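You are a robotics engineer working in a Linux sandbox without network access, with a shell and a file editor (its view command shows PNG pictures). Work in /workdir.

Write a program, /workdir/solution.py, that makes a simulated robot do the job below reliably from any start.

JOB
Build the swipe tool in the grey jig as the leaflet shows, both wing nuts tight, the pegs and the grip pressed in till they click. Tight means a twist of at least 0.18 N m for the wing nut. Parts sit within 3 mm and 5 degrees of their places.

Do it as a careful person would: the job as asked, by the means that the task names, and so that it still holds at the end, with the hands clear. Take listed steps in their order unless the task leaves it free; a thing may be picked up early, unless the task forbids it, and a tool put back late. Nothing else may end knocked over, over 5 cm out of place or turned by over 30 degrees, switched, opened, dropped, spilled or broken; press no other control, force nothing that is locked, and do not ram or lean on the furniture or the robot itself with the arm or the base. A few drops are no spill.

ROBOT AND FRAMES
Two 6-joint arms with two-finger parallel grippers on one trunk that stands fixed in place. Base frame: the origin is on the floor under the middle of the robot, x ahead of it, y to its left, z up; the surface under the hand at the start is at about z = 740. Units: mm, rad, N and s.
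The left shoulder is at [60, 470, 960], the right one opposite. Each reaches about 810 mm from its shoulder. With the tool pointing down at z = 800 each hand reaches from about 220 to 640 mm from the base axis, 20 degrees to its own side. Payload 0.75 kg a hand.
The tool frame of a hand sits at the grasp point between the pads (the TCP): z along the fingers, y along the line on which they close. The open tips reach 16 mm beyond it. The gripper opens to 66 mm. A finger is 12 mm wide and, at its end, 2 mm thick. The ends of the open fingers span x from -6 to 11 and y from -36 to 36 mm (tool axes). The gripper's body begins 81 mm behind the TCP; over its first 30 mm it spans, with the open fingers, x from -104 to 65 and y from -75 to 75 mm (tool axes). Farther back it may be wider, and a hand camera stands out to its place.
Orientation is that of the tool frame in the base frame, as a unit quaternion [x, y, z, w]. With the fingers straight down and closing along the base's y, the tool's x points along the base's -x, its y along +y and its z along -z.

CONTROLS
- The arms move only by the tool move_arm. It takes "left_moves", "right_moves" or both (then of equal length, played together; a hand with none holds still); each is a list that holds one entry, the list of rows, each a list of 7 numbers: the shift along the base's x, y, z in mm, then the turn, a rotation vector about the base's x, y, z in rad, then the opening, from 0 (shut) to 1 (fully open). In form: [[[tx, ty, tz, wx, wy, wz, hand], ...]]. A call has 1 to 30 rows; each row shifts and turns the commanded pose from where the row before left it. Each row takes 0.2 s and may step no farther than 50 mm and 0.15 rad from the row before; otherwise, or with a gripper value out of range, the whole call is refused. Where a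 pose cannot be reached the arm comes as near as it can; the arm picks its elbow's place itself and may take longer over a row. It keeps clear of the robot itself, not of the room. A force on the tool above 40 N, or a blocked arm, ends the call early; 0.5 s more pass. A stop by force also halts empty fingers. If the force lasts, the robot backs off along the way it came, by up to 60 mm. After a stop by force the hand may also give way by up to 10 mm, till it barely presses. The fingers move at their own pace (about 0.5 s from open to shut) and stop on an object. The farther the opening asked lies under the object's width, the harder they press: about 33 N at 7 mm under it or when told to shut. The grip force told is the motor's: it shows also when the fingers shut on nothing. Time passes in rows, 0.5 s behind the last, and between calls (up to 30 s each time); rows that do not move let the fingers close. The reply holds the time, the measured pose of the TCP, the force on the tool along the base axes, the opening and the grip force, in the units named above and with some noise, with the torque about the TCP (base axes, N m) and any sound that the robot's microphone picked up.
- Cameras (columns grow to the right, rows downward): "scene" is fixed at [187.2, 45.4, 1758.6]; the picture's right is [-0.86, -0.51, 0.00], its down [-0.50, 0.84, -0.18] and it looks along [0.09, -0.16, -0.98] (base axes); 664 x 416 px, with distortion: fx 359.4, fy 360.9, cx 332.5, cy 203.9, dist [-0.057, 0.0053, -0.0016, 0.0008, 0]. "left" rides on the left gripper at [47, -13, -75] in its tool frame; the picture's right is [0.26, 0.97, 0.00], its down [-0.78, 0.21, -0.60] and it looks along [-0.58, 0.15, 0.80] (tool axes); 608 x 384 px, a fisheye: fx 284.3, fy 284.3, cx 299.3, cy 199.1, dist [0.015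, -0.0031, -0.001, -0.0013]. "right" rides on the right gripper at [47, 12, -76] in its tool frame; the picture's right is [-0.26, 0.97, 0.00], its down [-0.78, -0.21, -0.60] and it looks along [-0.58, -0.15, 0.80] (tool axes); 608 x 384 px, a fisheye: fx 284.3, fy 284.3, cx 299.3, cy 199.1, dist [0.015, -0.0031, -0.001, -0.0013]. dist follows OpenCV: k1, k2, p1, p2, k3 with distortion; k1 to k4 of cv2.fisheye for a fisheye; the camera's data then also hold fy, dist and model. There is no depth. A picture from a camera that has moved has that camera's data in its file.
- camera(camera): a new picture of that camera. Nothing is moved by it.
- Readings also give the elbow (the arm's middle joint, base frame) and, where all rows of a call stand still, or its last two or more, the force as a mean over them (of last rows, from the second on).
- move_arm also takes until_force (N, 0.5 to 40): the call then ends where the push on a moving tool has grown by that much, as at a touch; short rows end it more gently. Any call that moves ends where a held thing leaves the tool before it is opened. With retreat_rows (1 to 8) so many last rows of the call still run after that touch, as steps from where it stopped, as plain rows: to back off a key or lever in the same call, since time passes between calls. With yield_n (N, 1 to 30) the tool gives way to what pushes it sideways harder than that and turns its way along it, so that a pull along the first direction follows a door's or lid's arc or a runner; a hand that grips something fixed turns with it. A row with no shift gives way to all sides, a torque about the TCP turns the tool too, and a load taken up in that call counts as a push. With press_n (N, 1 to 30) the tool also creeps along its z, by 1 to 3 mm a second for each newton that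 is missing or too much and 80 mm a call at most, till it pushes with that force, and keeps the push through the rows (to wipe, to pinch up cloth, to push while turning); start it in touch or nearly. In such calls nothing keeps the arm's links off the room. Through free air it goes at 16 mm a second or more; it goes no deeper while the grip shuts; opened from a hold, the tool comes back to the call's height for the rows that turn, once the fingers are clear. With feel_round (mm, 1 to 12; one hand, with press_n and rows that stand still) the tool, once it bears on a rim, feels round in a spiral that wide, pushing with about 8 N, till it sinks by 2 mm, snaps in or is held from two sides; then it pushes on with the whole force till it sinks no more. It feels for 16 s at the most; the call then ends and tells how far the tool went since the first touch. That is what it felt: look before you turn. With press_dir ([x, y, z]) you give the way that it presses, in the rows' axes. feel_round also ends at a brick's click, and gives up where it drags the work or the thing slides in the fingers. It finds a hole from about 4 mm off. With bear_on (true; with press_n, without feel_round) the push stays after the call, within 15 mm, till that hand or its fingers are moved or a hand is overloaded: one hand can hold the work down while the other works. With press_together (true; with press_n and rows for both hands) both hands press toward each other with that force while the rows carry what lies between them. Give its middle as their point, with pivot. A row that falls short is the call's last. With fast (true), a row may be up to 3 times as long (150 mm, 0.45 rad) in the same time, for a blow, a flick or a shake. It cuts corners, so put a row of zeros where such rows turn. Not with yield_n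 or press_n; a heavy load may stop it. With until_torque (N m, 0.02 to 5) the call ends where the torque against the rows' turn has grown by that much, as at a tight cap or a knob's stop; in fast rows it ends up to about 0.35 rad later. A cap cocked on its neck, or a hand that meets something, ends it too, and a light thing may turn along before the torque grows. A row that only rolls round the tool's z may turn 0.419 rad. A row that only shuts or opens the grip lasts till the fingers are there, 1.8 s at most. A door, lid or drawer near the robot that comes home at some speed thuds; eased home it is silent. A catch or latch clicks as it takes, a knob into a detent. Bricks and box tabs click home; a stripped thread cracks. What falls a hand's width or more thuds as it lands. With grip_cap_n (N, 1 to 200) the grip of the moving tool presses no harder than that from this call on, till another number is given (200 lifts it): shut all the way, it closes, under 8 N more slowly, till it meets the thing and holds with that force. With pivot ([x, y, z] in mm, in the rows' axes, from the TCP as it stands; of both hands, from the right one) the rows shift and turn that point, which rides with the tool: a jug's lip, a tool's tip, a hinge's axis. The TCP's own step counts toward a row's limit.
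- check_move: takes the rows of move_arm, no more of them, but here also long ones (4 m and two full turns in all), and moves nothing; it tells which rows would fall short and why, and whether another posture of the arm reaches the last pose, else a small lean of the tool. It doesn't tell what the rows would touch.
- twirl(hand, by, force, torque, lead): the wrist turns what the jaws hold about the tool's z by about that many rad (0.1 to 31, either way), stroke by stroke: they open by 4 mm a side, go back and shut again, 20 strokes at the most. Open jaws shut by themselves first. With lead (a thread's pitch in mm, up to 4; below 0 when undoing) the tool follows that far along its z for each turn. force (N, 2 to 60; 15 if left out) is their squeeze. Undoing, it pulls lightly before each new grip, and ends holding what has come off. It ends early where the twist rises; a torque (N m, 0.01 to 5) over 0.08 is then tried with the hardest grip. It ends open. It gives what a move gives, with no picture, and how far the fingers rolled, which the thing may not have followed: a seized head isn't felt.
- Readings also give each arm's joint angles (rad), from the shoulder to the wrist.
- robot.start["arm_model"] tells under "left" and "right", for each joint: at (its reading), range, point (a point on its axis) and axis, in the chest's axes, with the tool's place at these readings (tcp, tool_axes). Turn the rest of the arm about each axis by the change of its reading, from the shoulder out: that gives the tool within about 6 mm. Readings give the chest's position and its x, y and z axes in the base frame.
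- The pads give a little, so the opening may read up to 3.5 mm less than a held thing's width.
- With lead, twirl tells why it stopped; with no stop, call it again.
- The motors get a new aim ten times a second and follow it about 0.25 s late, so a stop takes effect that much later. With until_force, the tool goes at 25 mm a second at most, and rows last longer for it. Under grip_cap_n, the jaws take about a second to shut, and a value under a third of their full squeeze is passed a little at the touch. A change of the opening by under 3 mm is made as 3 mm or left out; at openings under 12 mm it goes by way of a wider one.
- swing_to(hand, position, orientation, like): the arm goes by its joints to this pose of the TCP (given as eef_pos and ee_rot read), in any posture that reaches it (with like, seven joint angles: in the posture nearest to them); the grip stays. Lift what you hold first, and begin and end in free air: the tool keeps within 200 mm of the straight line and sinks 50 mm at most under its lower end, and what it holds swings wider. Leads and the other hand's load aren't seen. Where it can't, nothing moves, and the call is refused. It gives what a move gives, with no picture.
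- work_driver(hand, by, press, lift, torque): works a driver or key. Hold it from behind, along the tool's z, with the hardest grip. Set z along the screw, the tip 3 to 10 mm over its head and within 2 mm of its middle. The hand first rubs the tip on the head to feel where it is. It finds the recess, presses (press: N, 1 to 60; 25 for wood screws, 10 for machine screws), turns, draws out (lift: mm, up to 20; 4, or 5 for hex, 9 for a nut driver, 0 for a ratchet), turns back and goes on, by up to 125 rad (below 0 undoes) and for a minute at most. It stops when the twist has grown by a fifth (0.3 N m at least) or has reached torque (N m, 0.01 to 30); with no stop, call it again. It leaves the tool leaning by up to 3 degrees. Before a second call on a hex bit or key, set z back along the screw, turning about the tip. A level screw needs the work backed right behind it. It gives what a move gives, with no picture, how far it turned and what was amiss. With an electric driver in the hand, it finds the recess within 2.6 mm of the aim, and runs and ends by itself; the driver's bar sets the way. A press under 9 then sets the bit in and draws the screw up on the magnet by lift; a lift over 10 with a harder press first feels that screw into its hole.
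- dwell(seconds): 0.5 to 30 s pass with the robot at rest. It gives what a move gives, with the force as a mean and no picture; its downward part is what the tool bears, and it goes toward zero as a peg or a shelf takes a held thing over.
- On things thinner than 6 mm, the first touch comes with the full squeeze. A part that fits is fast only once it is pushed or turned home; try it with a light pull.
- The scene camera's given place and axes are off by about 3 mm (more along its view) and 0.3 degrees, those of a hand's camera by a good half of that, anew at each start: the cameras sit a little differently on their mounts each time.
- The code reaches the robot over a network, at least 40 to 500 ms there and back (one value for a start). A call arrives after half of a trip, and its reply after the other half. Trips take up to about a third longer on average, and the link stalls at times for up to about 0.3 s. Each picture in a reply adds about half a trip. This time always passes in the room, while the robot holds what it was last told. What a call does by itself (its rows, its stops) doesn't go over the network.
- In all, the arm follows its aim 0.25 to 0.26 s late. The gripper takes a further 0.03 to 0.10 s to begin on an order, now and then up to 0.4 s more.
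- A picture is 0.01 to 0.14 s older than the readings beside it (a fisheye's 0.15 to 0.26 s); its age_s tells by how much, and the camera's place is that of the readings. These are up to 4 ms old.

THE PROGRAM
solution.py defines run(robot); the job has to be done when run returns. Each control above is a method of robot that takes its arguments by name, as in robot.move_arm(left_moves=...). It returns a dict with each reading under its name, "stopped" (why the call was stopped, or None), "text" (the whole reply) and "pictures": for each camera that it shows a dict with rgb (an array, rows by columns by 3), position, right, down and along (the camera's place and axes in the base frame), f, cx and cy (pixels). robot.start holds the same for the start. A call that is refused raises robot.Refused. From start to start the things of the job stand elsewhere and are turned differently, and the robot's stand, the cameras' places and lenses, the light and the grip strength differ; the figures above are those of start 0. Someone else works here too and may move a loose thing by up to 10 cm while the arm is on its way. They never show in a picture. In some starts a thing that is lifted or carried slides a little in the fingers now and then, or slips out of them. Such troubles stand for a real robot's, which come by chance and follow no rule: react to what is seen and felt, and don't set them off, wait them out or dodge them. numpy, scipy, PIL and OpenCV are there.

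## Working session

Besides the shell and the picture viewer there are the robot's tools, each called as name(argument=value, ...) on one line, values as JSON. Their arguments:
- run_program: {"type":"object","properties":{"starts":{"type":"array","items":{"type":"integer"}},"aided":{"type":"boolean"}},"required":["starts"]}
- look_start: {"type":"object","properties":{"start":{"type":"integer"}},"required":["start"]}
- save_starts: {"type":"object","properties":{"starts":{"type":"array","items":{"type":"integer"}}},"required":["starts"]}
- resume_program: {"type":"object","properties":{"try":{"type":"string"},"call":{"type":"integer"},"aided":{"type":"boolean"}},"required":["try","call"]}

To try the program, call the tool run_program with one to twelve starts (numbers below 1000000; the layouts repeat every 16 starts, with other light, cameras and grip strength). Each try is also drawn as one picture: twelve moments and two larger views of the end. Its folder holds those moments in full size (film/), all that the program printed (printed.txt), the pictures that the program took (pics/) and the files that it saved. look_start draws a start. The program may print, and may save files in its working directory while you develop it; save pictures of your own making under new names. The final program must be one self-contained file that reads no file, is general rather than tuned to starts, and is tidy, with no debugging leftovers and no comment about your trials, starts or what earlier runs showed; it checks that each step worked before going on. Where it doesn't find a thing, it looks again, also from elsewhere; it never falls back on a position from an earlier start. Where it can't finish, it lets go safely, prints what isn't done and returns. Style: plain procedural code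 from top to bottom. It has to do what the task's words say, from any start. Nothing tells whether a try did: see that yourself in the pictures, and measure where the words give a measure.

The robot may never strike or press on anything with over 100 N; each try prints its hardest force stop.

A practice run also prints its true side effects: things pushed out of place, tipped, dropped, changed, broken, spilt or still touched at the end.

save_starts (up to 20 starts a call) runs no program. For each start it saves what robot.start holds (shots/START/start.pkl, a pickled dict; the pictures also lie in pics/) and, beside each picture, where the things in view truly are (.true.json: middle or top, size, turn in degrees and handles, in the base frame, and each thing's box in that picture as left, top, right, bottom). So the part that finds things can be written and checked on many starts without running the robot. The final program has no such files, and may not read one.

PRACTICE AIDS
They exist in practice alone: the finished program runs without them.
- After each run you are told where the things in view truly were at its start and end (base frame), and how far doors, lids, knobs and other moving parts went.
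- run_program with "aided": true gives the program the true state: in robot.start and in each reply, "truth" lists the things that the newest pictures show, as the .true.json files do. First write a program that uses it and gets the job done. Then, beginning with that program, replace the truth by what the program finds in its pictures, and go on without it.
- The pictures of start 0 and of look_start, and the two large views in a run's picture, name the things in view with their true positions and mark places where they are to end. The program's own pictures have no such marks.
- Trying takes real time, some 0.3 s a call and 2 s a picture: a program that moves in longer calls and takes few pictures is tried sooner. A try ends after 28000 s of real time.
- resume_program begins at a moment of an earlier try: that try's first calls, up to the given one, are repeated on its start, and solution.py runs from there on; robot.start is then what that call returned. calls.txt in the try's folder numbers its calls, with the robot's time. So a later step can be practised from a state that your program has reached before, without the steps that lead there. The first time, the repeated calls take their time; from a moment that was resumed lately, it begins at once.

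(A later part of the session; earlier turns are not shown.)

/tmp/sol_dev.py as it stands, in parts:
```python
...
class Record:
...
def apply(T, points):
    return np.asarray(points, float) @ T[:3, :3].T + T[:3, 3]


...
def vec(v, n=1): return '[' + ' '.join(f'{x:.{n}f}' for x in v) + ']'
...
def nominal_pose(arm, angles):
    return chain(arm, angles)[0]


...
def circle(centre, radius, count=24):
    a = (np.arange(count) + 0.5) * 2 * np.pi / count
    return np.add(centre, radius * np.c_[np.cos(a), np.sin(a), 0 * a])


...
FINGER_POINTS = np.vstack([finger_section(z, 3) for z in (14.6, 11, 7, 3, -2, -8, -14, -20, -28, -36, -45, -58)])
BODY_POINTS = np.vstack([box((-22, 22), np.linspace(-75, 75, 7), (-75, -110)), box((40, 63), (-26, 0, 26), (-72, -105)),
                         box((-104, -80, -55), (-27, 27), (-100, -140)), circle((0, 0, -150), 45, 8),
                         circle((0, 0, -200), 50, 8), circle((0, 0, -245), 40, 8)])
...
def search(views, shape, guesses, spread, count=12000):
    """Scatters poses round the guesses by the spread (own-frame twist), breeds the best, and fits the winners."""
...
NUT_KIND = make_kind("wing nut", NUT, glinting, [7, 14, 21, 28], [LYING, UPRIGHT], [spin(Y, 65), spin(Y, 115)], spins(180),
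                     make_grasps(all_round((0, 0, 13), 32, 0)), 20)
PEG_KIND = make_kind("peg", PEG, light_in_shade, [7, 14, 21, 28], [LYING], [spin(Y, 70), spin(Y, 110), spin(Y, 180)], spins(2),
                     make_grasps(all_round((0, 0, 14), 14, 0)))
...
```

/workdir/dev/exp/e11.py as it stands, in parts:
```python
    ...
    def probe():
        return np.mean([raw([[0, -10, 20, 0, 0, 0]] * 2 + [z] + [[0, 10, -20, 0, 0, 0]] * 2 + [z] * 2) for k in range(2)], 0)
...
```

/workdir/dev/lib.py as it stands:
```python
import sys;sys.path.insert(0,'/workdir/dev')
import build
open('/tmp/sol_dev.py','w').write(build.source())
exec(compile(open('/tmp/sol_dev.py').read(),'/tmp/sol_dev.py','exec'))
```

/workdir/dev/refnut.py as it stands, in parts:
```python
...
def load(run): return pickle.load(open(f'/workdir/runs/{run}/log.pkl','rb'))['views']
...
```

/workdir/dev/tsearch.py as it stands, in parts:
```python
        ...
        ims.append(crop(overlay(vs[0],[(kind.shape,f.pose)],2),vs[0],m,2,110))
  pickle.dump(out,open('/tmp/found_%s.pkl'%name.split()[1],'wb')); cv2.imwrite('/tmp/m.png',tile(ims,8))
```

```bash
cd /workdir/dev && cat > /tmp/t.py <<'E'
exec(open('/workdir/dev/lib.py').read())
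import re,collections
L=pickle.load(open('/workdir/runs/028_start3/log.pkl','rb')); A={a['name']:Record(**a) for a in L['arms']}
P=pickle.load(open('/workdir/runs/028_start3/probe.pkl','rb'))
C=collections.Counter(); rows=[]
for n,q0,q,r in P:
    t=r['text']; m=re.search(r'\(row (\d+): ([^;]*)',t)
    C[m.group(2) if m else t[:60]]+=1
    if m:
        k=int(m.group(1)); a=A[n]
        qq=q0+(q-q0)*k/20; T=nominal_pose(a,qq)
        rows.append((m.group(2)[:28],n[0],k,qq,T))
print(C)
for why,n,k,qq,T in sorted(rows,key=lambda r:(r[0],r[1],r[4][1,3]))[:70]:
    print(why[-12:],n,k,vec(qq,2),'tcp',vec(T[:3,3],0),'wrist',vec(apply(T,(0,0,-200)),0),'motor',vec(apply(T,(-104,0,-110)),0),'cam',vec(apply(T,(60,0,-90)),0))
E
python3 /tmp/t.py
```

```text
Counter({'every row is in reach': 461, "the arm would meet the robot's body": 35, 'the arm would meet the other arm': 3, 'joint 2 at its end (1 is at the shoulder)': 1})
nd (1 is at  l 20 [-1.17 1.45 0.28 0.73 1.34 2.10] tcp [422 -52 801] wrist [294 -82 951] motor [273 -35 823] cam [409 -85 903]
et the other r 12 [1.03 0.95 0.77 -0.30 1.75 1.50] tcp [356 -86 914] wrist [338 -2 1094] motor [438 -80 1042] cam [295 -24 979]
et the other r 15 [1.07 1.06 0.72 -0.20 1.49 2.03] tcp [349 -19 852] wrist [327 22 1046] motor [398 -77 983] cam [304 46 925]
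et the other r 14 [0.99 1.03 0.59 -0.07 1.53 -1.15] tcp [378 -10 905] wrist [368 -1 1104] motor [316 82 1008] cam [406 -56 998]
et the robot l 18 [-1.27 1.06 1.03 0.71 0.76 1.68] tcp [322 -78 797] wrist [215 -34 960] motor [180 -34 827] cam [321 -69 905]
et the robot l 20 [-1.04 0.82 1.81 -1.99 0.46 2.40] tcp [239 5 772] wrist [248 150 909] motor [246 13 923] cam [241 112 790]
et the robot l 19 [-1.37 0.88 1.37 0.97 1.09 0.87] tcp [300 29 833] wrist [155 10 969] motor [155 -12 833] cam [273 38 938]
et the robot l 19 [-1.41 0.85 1.40 0.72 1.03 0.64] tcp [245 31 810] wrist [134 13 975] motor [118 -40 849] cam [233 59 914]
et the robot l 20 [-1.17 0.87 1.45 0.13 0.70 -2.71] tcp [259 37 753] wrist [234 52 951] motor [260 149 855] cam [240 -15 845]
et the robot l 19 [-1.21 0.87 1.37 0.14 0.92 -2.24] tcp [243 40 773] wrist [224 30 971] motor [293 119 892] cam [200 -13 856]
et the robot l 18 [-1.34 1.07 1.01 0.46 1.55 -2.38] tcp [247 55 801] wrist [180 -46 960] motor [262 64 952] cam [187 -28 836]
et the robot l 20 [-1.26 0.78 1.59 0.78 0.84 0.99] tcp [293 83 791] wrist [188 66 961] motor [152 43 830] cam [293 93 899]
et the robot l 19 [-1.45 0.68 1.77 1.12 0.93 0.79] tcp [253 85 831] wrist [107 89 968] motor [101 77 831] cam [228 93 936]
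et the robot l 16 [-1.29 0.83 1.62 1.17 1.00 0.45] tcp [329 96 811] wrist [175 70 936] motor [192 32 805] cam [290 113 910]
et the robot l 16 [-1.31 0.64 1.90 1.36 0.83 0.41] tcp [303 116 832] wrist [150 129 960] motor [155 87 829] cam [272 142 932]
et the robot l 18 [-1.32 0.61 2.00 1.24 0.66 -1.63] tcp [265 137 796] wrist [141 152 952] motor [254 76 934] cam [176 184 836]
et the robot l 17 [-1.23 0.76 1.94 1.35 0.96 0.38] tcp [331 188 793] wrist [174 150 912] motor [190 136 776] cam [292 189 894]
et the robot l 20 [-1.22 0.68 2.03 1.01 0.61 -1.87] tcp [264 193 751] wrist [168 172 925] motor [300 152 892] cam [169 200 803]
et the robot l 19 [-0.56 0.54 2.57 -2.76 0.70 0.43] tcp [279 275 772] wrist [200 382 922] motor [230 417 792] cam [246 275 876]
et the robot l 19 [-1.10 0.59 2.18 1.22 0.96 0.56] tcp [317 300 806] wrist [185 221 934] motor [182 232 797] cam [293 279 910]
et the robot l 20 [-1.00 0.41 2.28 0.63 0.74 2.47] tcp [245 328 790] wrist [197 257 971] motor [149 366 901] cam [263 252 865]
et the robot l 19 [-1.04 0.26 2.54 1.12 0.71 0.08] tcp [250 379 811] wrist [150 316 972] motor [156 266 844] cam [228 397 915]
et the robot r 20 [-0.24 0.33 2.67 1.60 0.32 -0.24] tcp [242 -452 765] wrist [198 -504 953] motor [219 -581 840] cam [221 -418 866]
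et the robot r 20 [0.13 0.39 2.44 -0.02 0.48 -2.99] tcp [235 -449 760] wrist [267 -443 958] motor [150 -445 885] cam [309 -447 840]
et the robot r 20 [0.62 -0.00 2.62 -0.78 0.42 -0.58] tcp [249 -405 819] wrist [182 -383 1006] motor [182 -296 900] cam [236 -451 916]
et the robot r 20 [0.43 0.42 2.56 2.35 0.29 0.25] tcp [264 -332 761] wrist [217 -398 943] motor [186 -448 819] cam [273 -316 867]
et the robot r 20 [1.07 0.44 2.39 -1.48 0.51 2.23] tcp [275 -281 784] wrist [167 -275 952] motor [301 -253 930] cam [177 -293 829]
et the robot r 19 [1.06 0.53 2.23 -1.76 0.61 -0.48] tcp [329 -221 803] wrist [191 -238 947] motor [178 -230 810] cam [310 -229 909]
et the robot r 19 [1.17 0.61 1.91 -0.52 0.87 0.67] tcp [253 -208 785] wrist [196 -148 967] motor [288 -95 880] cam [189 -227 870]
et the robot r 18 [0.73 0.32 2.51 2.64 0.64 0.53] tcp [274 -201 845] wrist [201 -344 965] motor [176 -316 833] cam [275 -245 944]
et the robot r 20 [1.10 0.80 1.71 -0.28 1.02 -2.79] tcp [248 -201 750] wrist [238 -116 931] motor [181 -232 882] cam [279 -118 813]
et the robot r 20 [1.05 0.70 1.88 -0.48 0.55 -2.00] tcp [286 -171 748] wrist [238 -159 942] motor [163 -198 833] cam [320 -147 848]
et the robot r 17 [1.31 0.82 1.59 -0.80 1.22 -0.37] tcp [286 -146 807] wrist [169 -61 944] motor [188 -31 811] cam [253 -147 909]
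et the robot r 19 [1.40 0.79 1.72 -1.00 1.06 2.67] tcp [267 -123 799] wrist [126 -81 934] motor [247 -146 947] cam [171 -77 817]
et the robot r 19 [1.10 0.63 1.92 1.97 0.23 0.97] tcp [237 -33 806] wrist [219 -162 958] motor [209 -181 822] cam [240 -47 913]
et the robot r 20 [1.38 1.35 0.66 -0.73 1.40 -0.57] tcp [289 33 749] wrist [166 89 896] motor [183 139 769] cam [256 15 850]
et the robot r 20 [1.35 1.03 1.09 -0.55 0.87 -2.47] tcp [263 57 780] wrist [175 34 959] motor [167 -41 844] cam [251 96 881]
et the robot r 20 [1.31 1.06 1.00 -0.25 0.94 1.52] tcp [243 61 773] wrist [196 43 966] motor [318 43 903] cam [164 58 846]
et the robot r 19 [1.37 1.22 0.73 -0.57 1.15 -1.79] tcp [276 83 784] wrist [175 84 957] motor [133 59 828] cam [281 98 891]
```

```bash
cd /workdir/dev && cat > /tmp/t.py <<'E'
exec(open('/workdir/dev/lib.py').read())
import re,collections
L=pickle.load(open('/workdir/runs/028_start3/log.pkl','rb')); A={a['name']:Record(**a) for a in L['arms']}
P=pickle.load(open('/workdir/runs/028_start3/probe.pkl','rb'))
good=[];bad=[]
for n,q0,q,r in P:
    t=r['text']; m=re.search(r'\(row (\d+): ([^;]*)',t); a=A[n]
    k=int(m.group(1)) if m else 21
    for j in range(max(12,k-4),k): good.append(nominal_pose(a,q0+(q-q0)*j/20))
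    if m and 'body' in m.group(2): bad.append(nominal_pose(a,q0+(q-q0)*k/20))
good=np.array(good);bad=np.array(bad)
pts=np.vstack([BODY_POINTS,FINGER_POINTS+(0,33,0),FINGER_POINTS*(1,-1,1)-(0,33,0)])
def sd(T,x0,z0):
    p=pts@T[:,:3,:3].swapaxes(1,2)+T[:,None,:3,3]
    b=np.stack([p[...,0]-x0,p[...,2]-z0],-1)
    return (np.linalg.norm(b.clip(0),axis=-1)+b.max(-1).clip(None,0)).min(1)
res=[]
for x0 in range(100,240,10):
    for z0 in range(740,960,10):
        g,b=sd(good,x0,z0),sd(bad,x0,z0)
        res.append(((g<b.max()).sum(),x0,z0,round(b.max(),1),round(g.min(),1)))
print(sorted(res)[:8],len(good),len(bad))
_,x0,z0,_,_=sorted(res)[0]
print(np.sort(sd(bad,x0,z0)).round(0)); print(np.sort(sd(good,x0,z0))[:60].round(0))
E
python3 /tmp/t.py
```

```text
[(np.int64(54), 100, 820, np.float64(73.4), np.float64(20.3)), (np.int64(59), 130, 840, np.float64(41.1), np.float64(-8.5)), (np.int64(60), 120, 830, np.float64(53.4), np.float64(1.5)), (np.int64(62), 140, 850, np.float64(29.1), np.float64(-18.5)), (np.int64(66), 100, 830, np.float64(72.7), np.float64(16.8)), (np.int64(66), 110, 820, np.float64(67.0), np.float64(13.3)), (np.int64(66), 110, 830, np.float64(63.3), np.float64(6.9)), (np.int64(66), 110, 840, np.float64(60.4), np.float64(6.7))] 1993 35
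[ 8. 16. 33. 34. 39. 41. 43. 46. 47. 48. 50. 51. 51. 52. 54. 57. 57. 58. 59. 59. 59. 60. 62. 62. 64. 64. 64. 65. 66. 66. 66. 67. 71. 73. 73.]
[20. 24. 28. 29. 35. 37. 38. 42. 46. 48. 48. 52. 55. 56. 57. 57. 57. 57. 57. 57. 58. 58. 59. 60. 61. 63. 63. 64. 66. 66. 66. 66. 66. 67. 67. 68. 68. 68. 69. 69. 69. 70. 70. 70. 70. 71. 71. 71. 72.
 72. 73. 73. 73. 73. 74. 74. 74. 74. 74. 74.]
```

```bash
cd /workdir/dev && cat >> /tmp/t.py <<'E'
import matplotlib; matplotlib.use('Agg'); import matplotlib.pyplot as plt
fig,ax=plt.subplots(1,2,figsize=(14,6))
for T,c in((good,'g'),(bad,'r')):
    p=pts@T[:,:3,:3].swapaxes(1,2)+T[:,None,:3,3]
    b=np.stack([p[...,0]-100,p[...,2]-820],-1); d=(np.linalg.norm(b.clip(0),axis=-1)+b.max(-1).clip(None,0))
    k=d.argmin(1); w=p[np.arange(len(p)),k]; s=d.min(1)<110
    ax[0].plot(w[s,0],w[s,2],c+'.',ms=9 if c=='r' else 4); ax[1].plot(w[s,1],d.min(1)[s],c+'.',ms=9 if c=='r' else 4)
    if c=='r': print([ (vec(pts[i],0)) for i in k])
plt.savefig('/tmp/m.png')
E
python3 /tmp/t.py | tail -3
```

```text
[ 8. 16. 33. 34. 39. 41. 43. 46. 47. 48. 50. 51. 51. 52. 54. 57. 57. 58. 59. 59. 59. 60. 62. 62. 64. 64. 64. 65. 66. 66. 66. 67. 71. 73. 73.]
[20. 24. 28. 29. 35. 37. 38. 42. 46. 48. 48. 52. 55. 56. 57. 57. 57. 57. 57. 57. 58. 58. 59. 60. 61. 63. 63. 64. 66. 66. 66. 66. 66. 67. 67. 68. 68. 68. 69. 69. 69. 70. 70. 70. 70. 71. 71. 71. 72.
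 72. 73. 73. 73. 73. 74. 74. 74. 74. 74. 74.]Traceback (most recent call last):
  File "/tmp/t.py", line 25, in <module>
    import matplotlib; matplotlib.use('Agg'); import matplotlib.pyplot as plt
    ^^^^^^^^^^^^^^^^^
ModuleNotFoundError: No module named 'matplotlib'
```

```bash
cd /workdir/dev && sed -i '/^import matplotlib/,$d' /tmp/t.py && cat >> /tmp/t.py <<'E'
im=np.full((500,1100,3),255,np.uint8)
for T,c in((good,(0,160,0)),(bad,(0,0,255))):
    p=pts@T[:,:3,:3].swapaxes(1,2)+T[:,None,:3,3]
    b=np.stack([p[...,0]-100,p[...,2]-820],-1); d=(np.linalg.norm(b.clip(0),axis=-1)+b.max(-1).clip(None,0))
    k=d.argmin(1); w=p[np.arange(len(p)),k]; s=d.min(1)<110
    for ww,dd in zip(w[s],d.min(1)[s]):
        cv2.circle(im,(int((ww[0]-50)*2),int((980-ww[2])*2)),3 if c[2] else 2,c,-1); cv2.circle(im,(int(750+ww[1]*.6),int(480-dd*4)),3 if c[2] else 2,c,-1)
for x in range(100,251,50): cv2.putText(im,str(x),((x-50)*2,495),0,.4,(0,0,0))
for z in range(750,951,50): cv2.putText(im,str(z),(0,(980-z)*2),0,.4,(0,0,0))
cv2.imwrite('/tmp/m.png',im)
E
python3 /tmp/t.py >/dev/null
```

```text
(no output)
```

View /tmp/m.png

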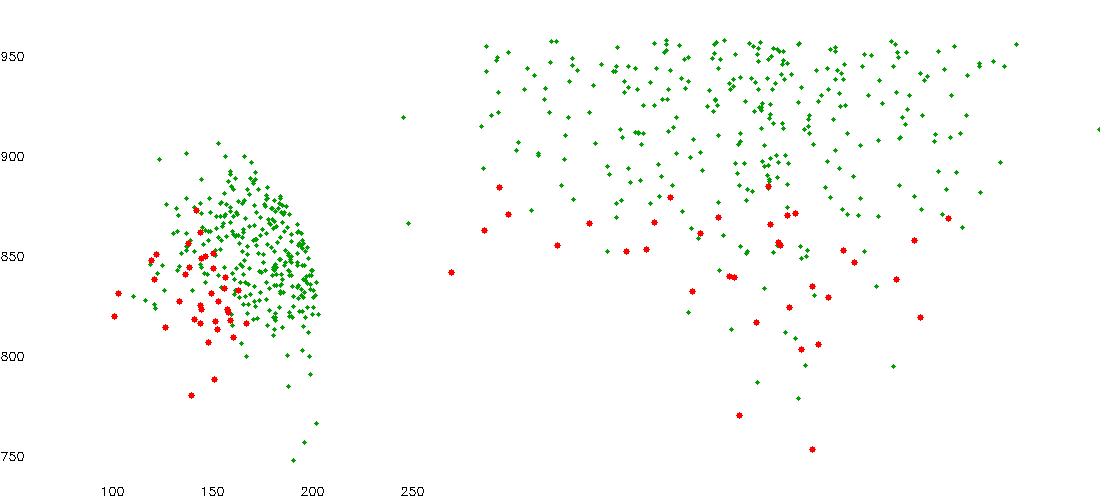

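```bash
cd /workdir/runs; for d in 026_start2[3-8] 027_start0 027_start3 028_start3; do echo $d $(ls $d/pics | wc -l) $(stat -c %y $d/solution.py $d/log.pkl $d/film.png | cut -c12-19); done; ls -la --time-style=full-iso 027_start0 027_start3 | cut -c30-; nproc
```

```text
026_start23 136 23:34:00 23:38:12 00:00:00
026_start24 136 23:33:47 23:38:08 00:00:00
026_start25 138 23:33:45 23:38:26 00:00:00
026_start26 136 23:33:59 23:37:59 00:00:00
026_start27 136 23:33:47 23:37:40 00:00:00
026_start28 136 23:33:57 23:38:00 00:00:00
027_start0 408 02:34:44 03:05:18 00:00:00
027_start3 254 02:34:44 02:48:11 00:00:00
028_start3 6 03:13:12 03:14:54 00:00:00


 4096 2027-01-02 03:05:53.562787021 +0000 .
 4096 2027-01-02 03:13:12.954803081 +0000 ..
19370 1970-01-01 00:00:00.000000000 +0000 calls.txt
33829 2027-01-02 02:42:48.881639959 +0000 cp_s0.pkl
34174 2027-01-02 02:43:46.810393187 +0000 cp_s1.pkl
34503 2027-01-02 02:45:05.919024641 +0000 cp_s2.pkl
34843 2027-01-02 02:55:40.418868102 +0000 cp_s3.pkl
33498 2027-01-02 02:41:18.261689291 +0000 cp_stock.pkl
15762 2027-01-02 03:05:12.942785537 +0000 debug.txt
 4096 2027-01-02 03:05:53.190787008 +0000 film
90409 1970-01-01 00:00:00.000000000 +0000 film.png
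91166 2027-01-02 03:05:18.826785752 +0000 log.pkl
20480 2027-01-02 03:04:56.166400217 +0000 pics
   60 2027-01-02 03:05:14.478785593 +0000 printed.txt
91427 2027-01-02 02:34:44.674254600 +0000 solution.py



 4096 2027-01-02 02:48:34.642749050 +0000 .
 4096 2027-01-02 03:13:12.954803081 +0000 ..
 8175 1970-01-01 00:00:00.000000000 +0000 calls.txt
33810 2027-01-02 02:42:53.785964047 +0000 cp_s0.pkl
34155 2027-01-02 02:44:34.766949758 +0000 cp_s1.pkl
34484 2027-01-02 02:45:42.630742763 +0000 cp_s2.pkl
33479 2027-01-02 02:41:25.469425431 +0000 cp_stock.pkl
 7771 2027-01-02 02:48:08.462748093 +0000 debug.txt
 4096 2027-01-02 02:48:34.494749044 +0000 film
16596 1970-01-01 00:00:00.000000000 +0000 film.png
47352 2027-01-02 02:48:11.358748199 +0000 log.pkl
12288 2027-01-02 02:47:58.891402091 +0000 pics
   71 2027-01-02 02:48:08.462748093 +0000 printed.txt
91427 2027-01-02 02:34:44.875023288 +0000 solution.py
2
```

```bash
cd /workdir/dev && cat > /tmp/t.py <<'E'
exec(open('/workdir/dev/lib.py').read())
for f in ['027_start0','027_start3']:
    L=pickle.load(open(f'/workdir/runs/{f}/log.pkl','rb'))
    last=None
    for k,v in enumerate(L['views']):
        for n,T in v.get('fits',[]):
            if n in('wing nut','guide peg') and abs(T[2,2])<.7 and T[2,3]<765 and (last is None or abs(T-last).max()>1e-6):
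                kind=NUT_KIND if n=='wing nut' else PEG_KIND
                print(f[4:],k,n[:5],vec(apply(T,kind.middle)),'zrow',vec(np.degrees(np.arcsin(T[2,:3])),0),'low %.1f'%apply(T,kind.points)[:,2].min()); last=T
E
python3 /tmp/t.py | head -50; cat show.py
```

```text
start0 53 wing  [277.0 -310.4 747.2] zrow [-86 1 4] low 739.8
start0 56 wing  [328.2 -295.6 760.6] zrow [-89 1 -1] low 753.8
start0 59 guide [430.2 -201.5 751.2] zrow [-66 11 -21] low 740.0
start0 62 guide [308.0 -200.4 750.8] zrow [-67 -9 -21] low 739.5
start0 101 wing  [328.2 -295.5 760.1] zrow [-89 -1 -0] low 753.3
start0 104 wing  [328.7 -295.2 759.8] zrow [-89 -1 -1] low 753.0
start0 105 wing  [324.0 -305.1 761.2] zrow [-58 8 30] low 750.7
start0 136 wing  [276.8 -310.1 747.3] zrow [-85 2 5] low 739.8
start0 139 wing  [276.4 -310.3 747.1] zrow [-85 2 4] low 739.6
start0 140 wing  [277.0 -310.2 747.7] zrow [-88 -2 -0] low 740.9
start0 143 wing  [276.5 -310.2 747.5] zrow [-88 -2 -1] low 740.7
start0 144 wing  [277.0 -309.8 748.4] zrow [-84 4 -4] low 741.6
start0 147 wing  [276.4 -309.7 748.3] zrow [-84 4 -4] low 741.5
start0 148 wing  [277.1 -309.8 746.6] zrow [-90 0 0] low 739.8
start0 151 wing  [276.9 -310.0 746.5] zrow [-90 0 -0] low 739.7
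start0 152 wing  [395.6 -149.3 758.5] zrow [-72 18 -3] low 751.7
start0 155 wing  [395.6 -149.4 758.2] zrow [-72 18 -3] low 751.4
start0 156 wing  [374.6 -134.4 758.4] zrow [-72 18 -1] low 751.6
start0 159 wing  [374.8 -134.2 758.3] zrow [-72 18 -1] low 751.5
start0 160 wing  [371.6 -139.4 758.4] zrow [-71 19 -0] low 751.5
start0 163 wing  [371.7 -139.4 758.2] zrow [-71 19 -1] low 751.4
start0 164 wing  [371.5 -137.1 758.3] zrow [-72 18 -0] low 751.5
start0 167 wing  [371.7 -137.0 758.2] zrow [-71 19 -0] low 751.4
start0 168 wing  [369.9 -135.9 758.6] zrow [-71 19 -1] low 751.8
start0 171 wing  [370.0 -135.8 758.2] zrow [-71 19 -1] low 751.4
start0 172 wing  [366.3 -135.1 757.9] zrow [-65 6 -24] low 751.4
start0 175 wing  [366.0 -135.3 757.9] zrow [-65 6 -24] low 751.4
start0 176 wing  [365.1 -154.5 757.2] zrow [-61 0 -29] low 751.5
start0 179 wing  [364.9 -154.8 757.2] zrow [-61 0 -29] low 751.6
start0 181 wing  [380.8 -140.8 758.3] zrow [-72 18 -0] low 751.4
start0 184 wing  [380.9 -140.9 758.2] zrow [-72 18 -0] low 751.3
start0 185 wing  [367.8 -135.8 758.6] zrow [-72 -18 -0] low 751.7
start0 188 wing  [368.1 -135.8 758.1] zrow [-71 -19 -1] low 751.3
start0 189 wing  [368.6 -134.5 758.6] zrow [-74 -16 -2] low 751.8
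start0 192 wing  [368.9 -134.4 758.4] zrow [-74 -16 -2] low 751.6
start0 193 wing  [367.6 -135.1 758.8] zrow [-75 -15 -1] low 752.0
start0 196 wing  [367.6 -135.0 758.7] zrow [-75 -15 -0] low 751.9
start0 197 wing  [388.4 -132.4 758.1] zrow [-74 -16 -0] low 751.3
start0 200 wing  [388.2 -132.2 758.0] zrow [-73 -17 -0] low 751.2
start3 52 wing  [425.1 -367.3 746.7] zrow [-89 -0 1] low 739.8
start3 55 wing  [321.4 -231.5 747.0] zrow [-89 0 1] low 740.1
start3 58 guide [596.0 -197.0 747.2] zrow [-86 4 -0] low 740.1
start3 61 guide [295.4 -288.9 746.5] zrow [-79 11 -2] low 739.0
start3 100 wing  [321.6 -231.4 746.8] zrow [-89 -1 1] low 739.9
start3 103 wing  [321.6 -230.9 746.6] zrow [-89 -0 1] low 739.7
start3 104 wing  [321.8 -231.1 746.0] zrow [-86 2 -3] low 739.3
start3 107 wing  [321.7 -231.3 746.0] zrow [-86 2 -3] low 739.3
start3 108 wing  [321.6 -231.4 747.0] zrow [-89 -1 -0] low 740.1
start3 111 wing  [321.7 -230.9 746.8] zrow [-89 -1 0] low 740.0
start3 112 wing  [321.7 -232.0 748.6] zrow [-85 4 -3] low 741.9
import sys,glob
exec(open('/workdir/dev/lib.py').read())
L=pickle.load(open(sorted(glob.glob('/workdir/runs/'+sys.argv[1]+'*'),key=len)[0]+'/log.pkl','rb'))
V=L['views']
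if len(sys.argv)==2:
    print(' '.join(f"{k}:{v['name'][0]}/{v['tag']}" for k,v in enumerate(V)));sys.exit()
ks=eval('np.r_['+sys.argv[2]+']'); s=float(sys.argv[3]) if len(sys.argv)>3 else 1; half=int(sys.argv[4]) if len(sys.argv)>4 else 0
world.parts=[];ims=[]
for k in ks:
    v=load_view(V[k]); v.covers=finger_covers(v); fits=V[k].get('fits',[])
    im=overlay(v,[(SHAPES()[n],T) for n,T in fits],s)
    if half:
        p=apply(v.paddle,eval(sys.argv[5])) if len(sys.argv)>5 else apply(fits[0][1],(0,0,6)) if fits else apply(v.paddle,(0,0,15))
        im=crop(im,v,p,s,half)
    cv2.putText(im,f"{k} {v.name[0]} {v.tag}",(4,16),0,.55,(0,255,255),1,cv2.LINE_AA); ims.append(im)
cv2.imwrite('/tmp/m.png',tile(ims,max(1,min(len(ims),1850//ims[0].shape[1]))))
```

```bash
cd /workdir/dev && cat > /tmp/t.py <<'E'
exec(open('/workdir/dev/lib.py').read())
for f,end in [('027_start0',405),('027_start3',185)]:
    L=pickle.load(open(f'/workdir/runs/{f}/log.pkl','rb')); A={a['name']:Record(**a) for a in L['arms']}
    d=[];last={}
    for k,t in enumerate(L['trace'][:end]):
        a=A[t['arm']]
        if t['arm'] in last and (last[t['arm']]!=t['aim']).any() and len(t['rows'])<30:
            d.append((round(np.linalg.norm((nominal_pose(a,t['aim'])-nominal_pose(a,t['reading']))[:3,3]),1),k,len(t['rows'])))
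        last[t['arm']]=t['aim']
    print([(float(a),b,c) for a,b,c in sorted(d)[::-1][:14]],np.median([x[0] for x in d]))
E
python3 /tmp/t.py; cat sub.py
```

```text
[(21.1, 157, 2), (20.9, 156, 3), (18.7, 172, 4), (17.0, 126, 4), (13.4, 98, 4), (10.9, 143, 4), (9.2, 116, 4), (7.6, 38, 6), (6.8, 149, 5), (6.8, 5, 15), (6.5, 223, 4), (6.4, 225, 20), (5.8, 11, 13), (5.6, 148, 5)] 1.8
[(14.8, 95, 4), (14.2, 141, 4), (13.9, 127, 3), (11.6, 176, 4), (9.2, 153, 5), (8.8, 155, 5), (8.4, 154, 5), (7.7, 87, 5), (7.0, 152, 29), (6.8, 38, 6), (6.3, 97, 29), (6.3, 16, 17), (6.1, 124, 5), (6.1, 5, 15)] 3.0
def sub(f,*pairs):
    f=f if f.startswith('/') else '/workdir/dev/'+f
    s=open(f).read()
    for a,b in pairs:
        assert a in s,(f,a)
        s=s.replace(a,b)
    open(f,'w').write(s)
```

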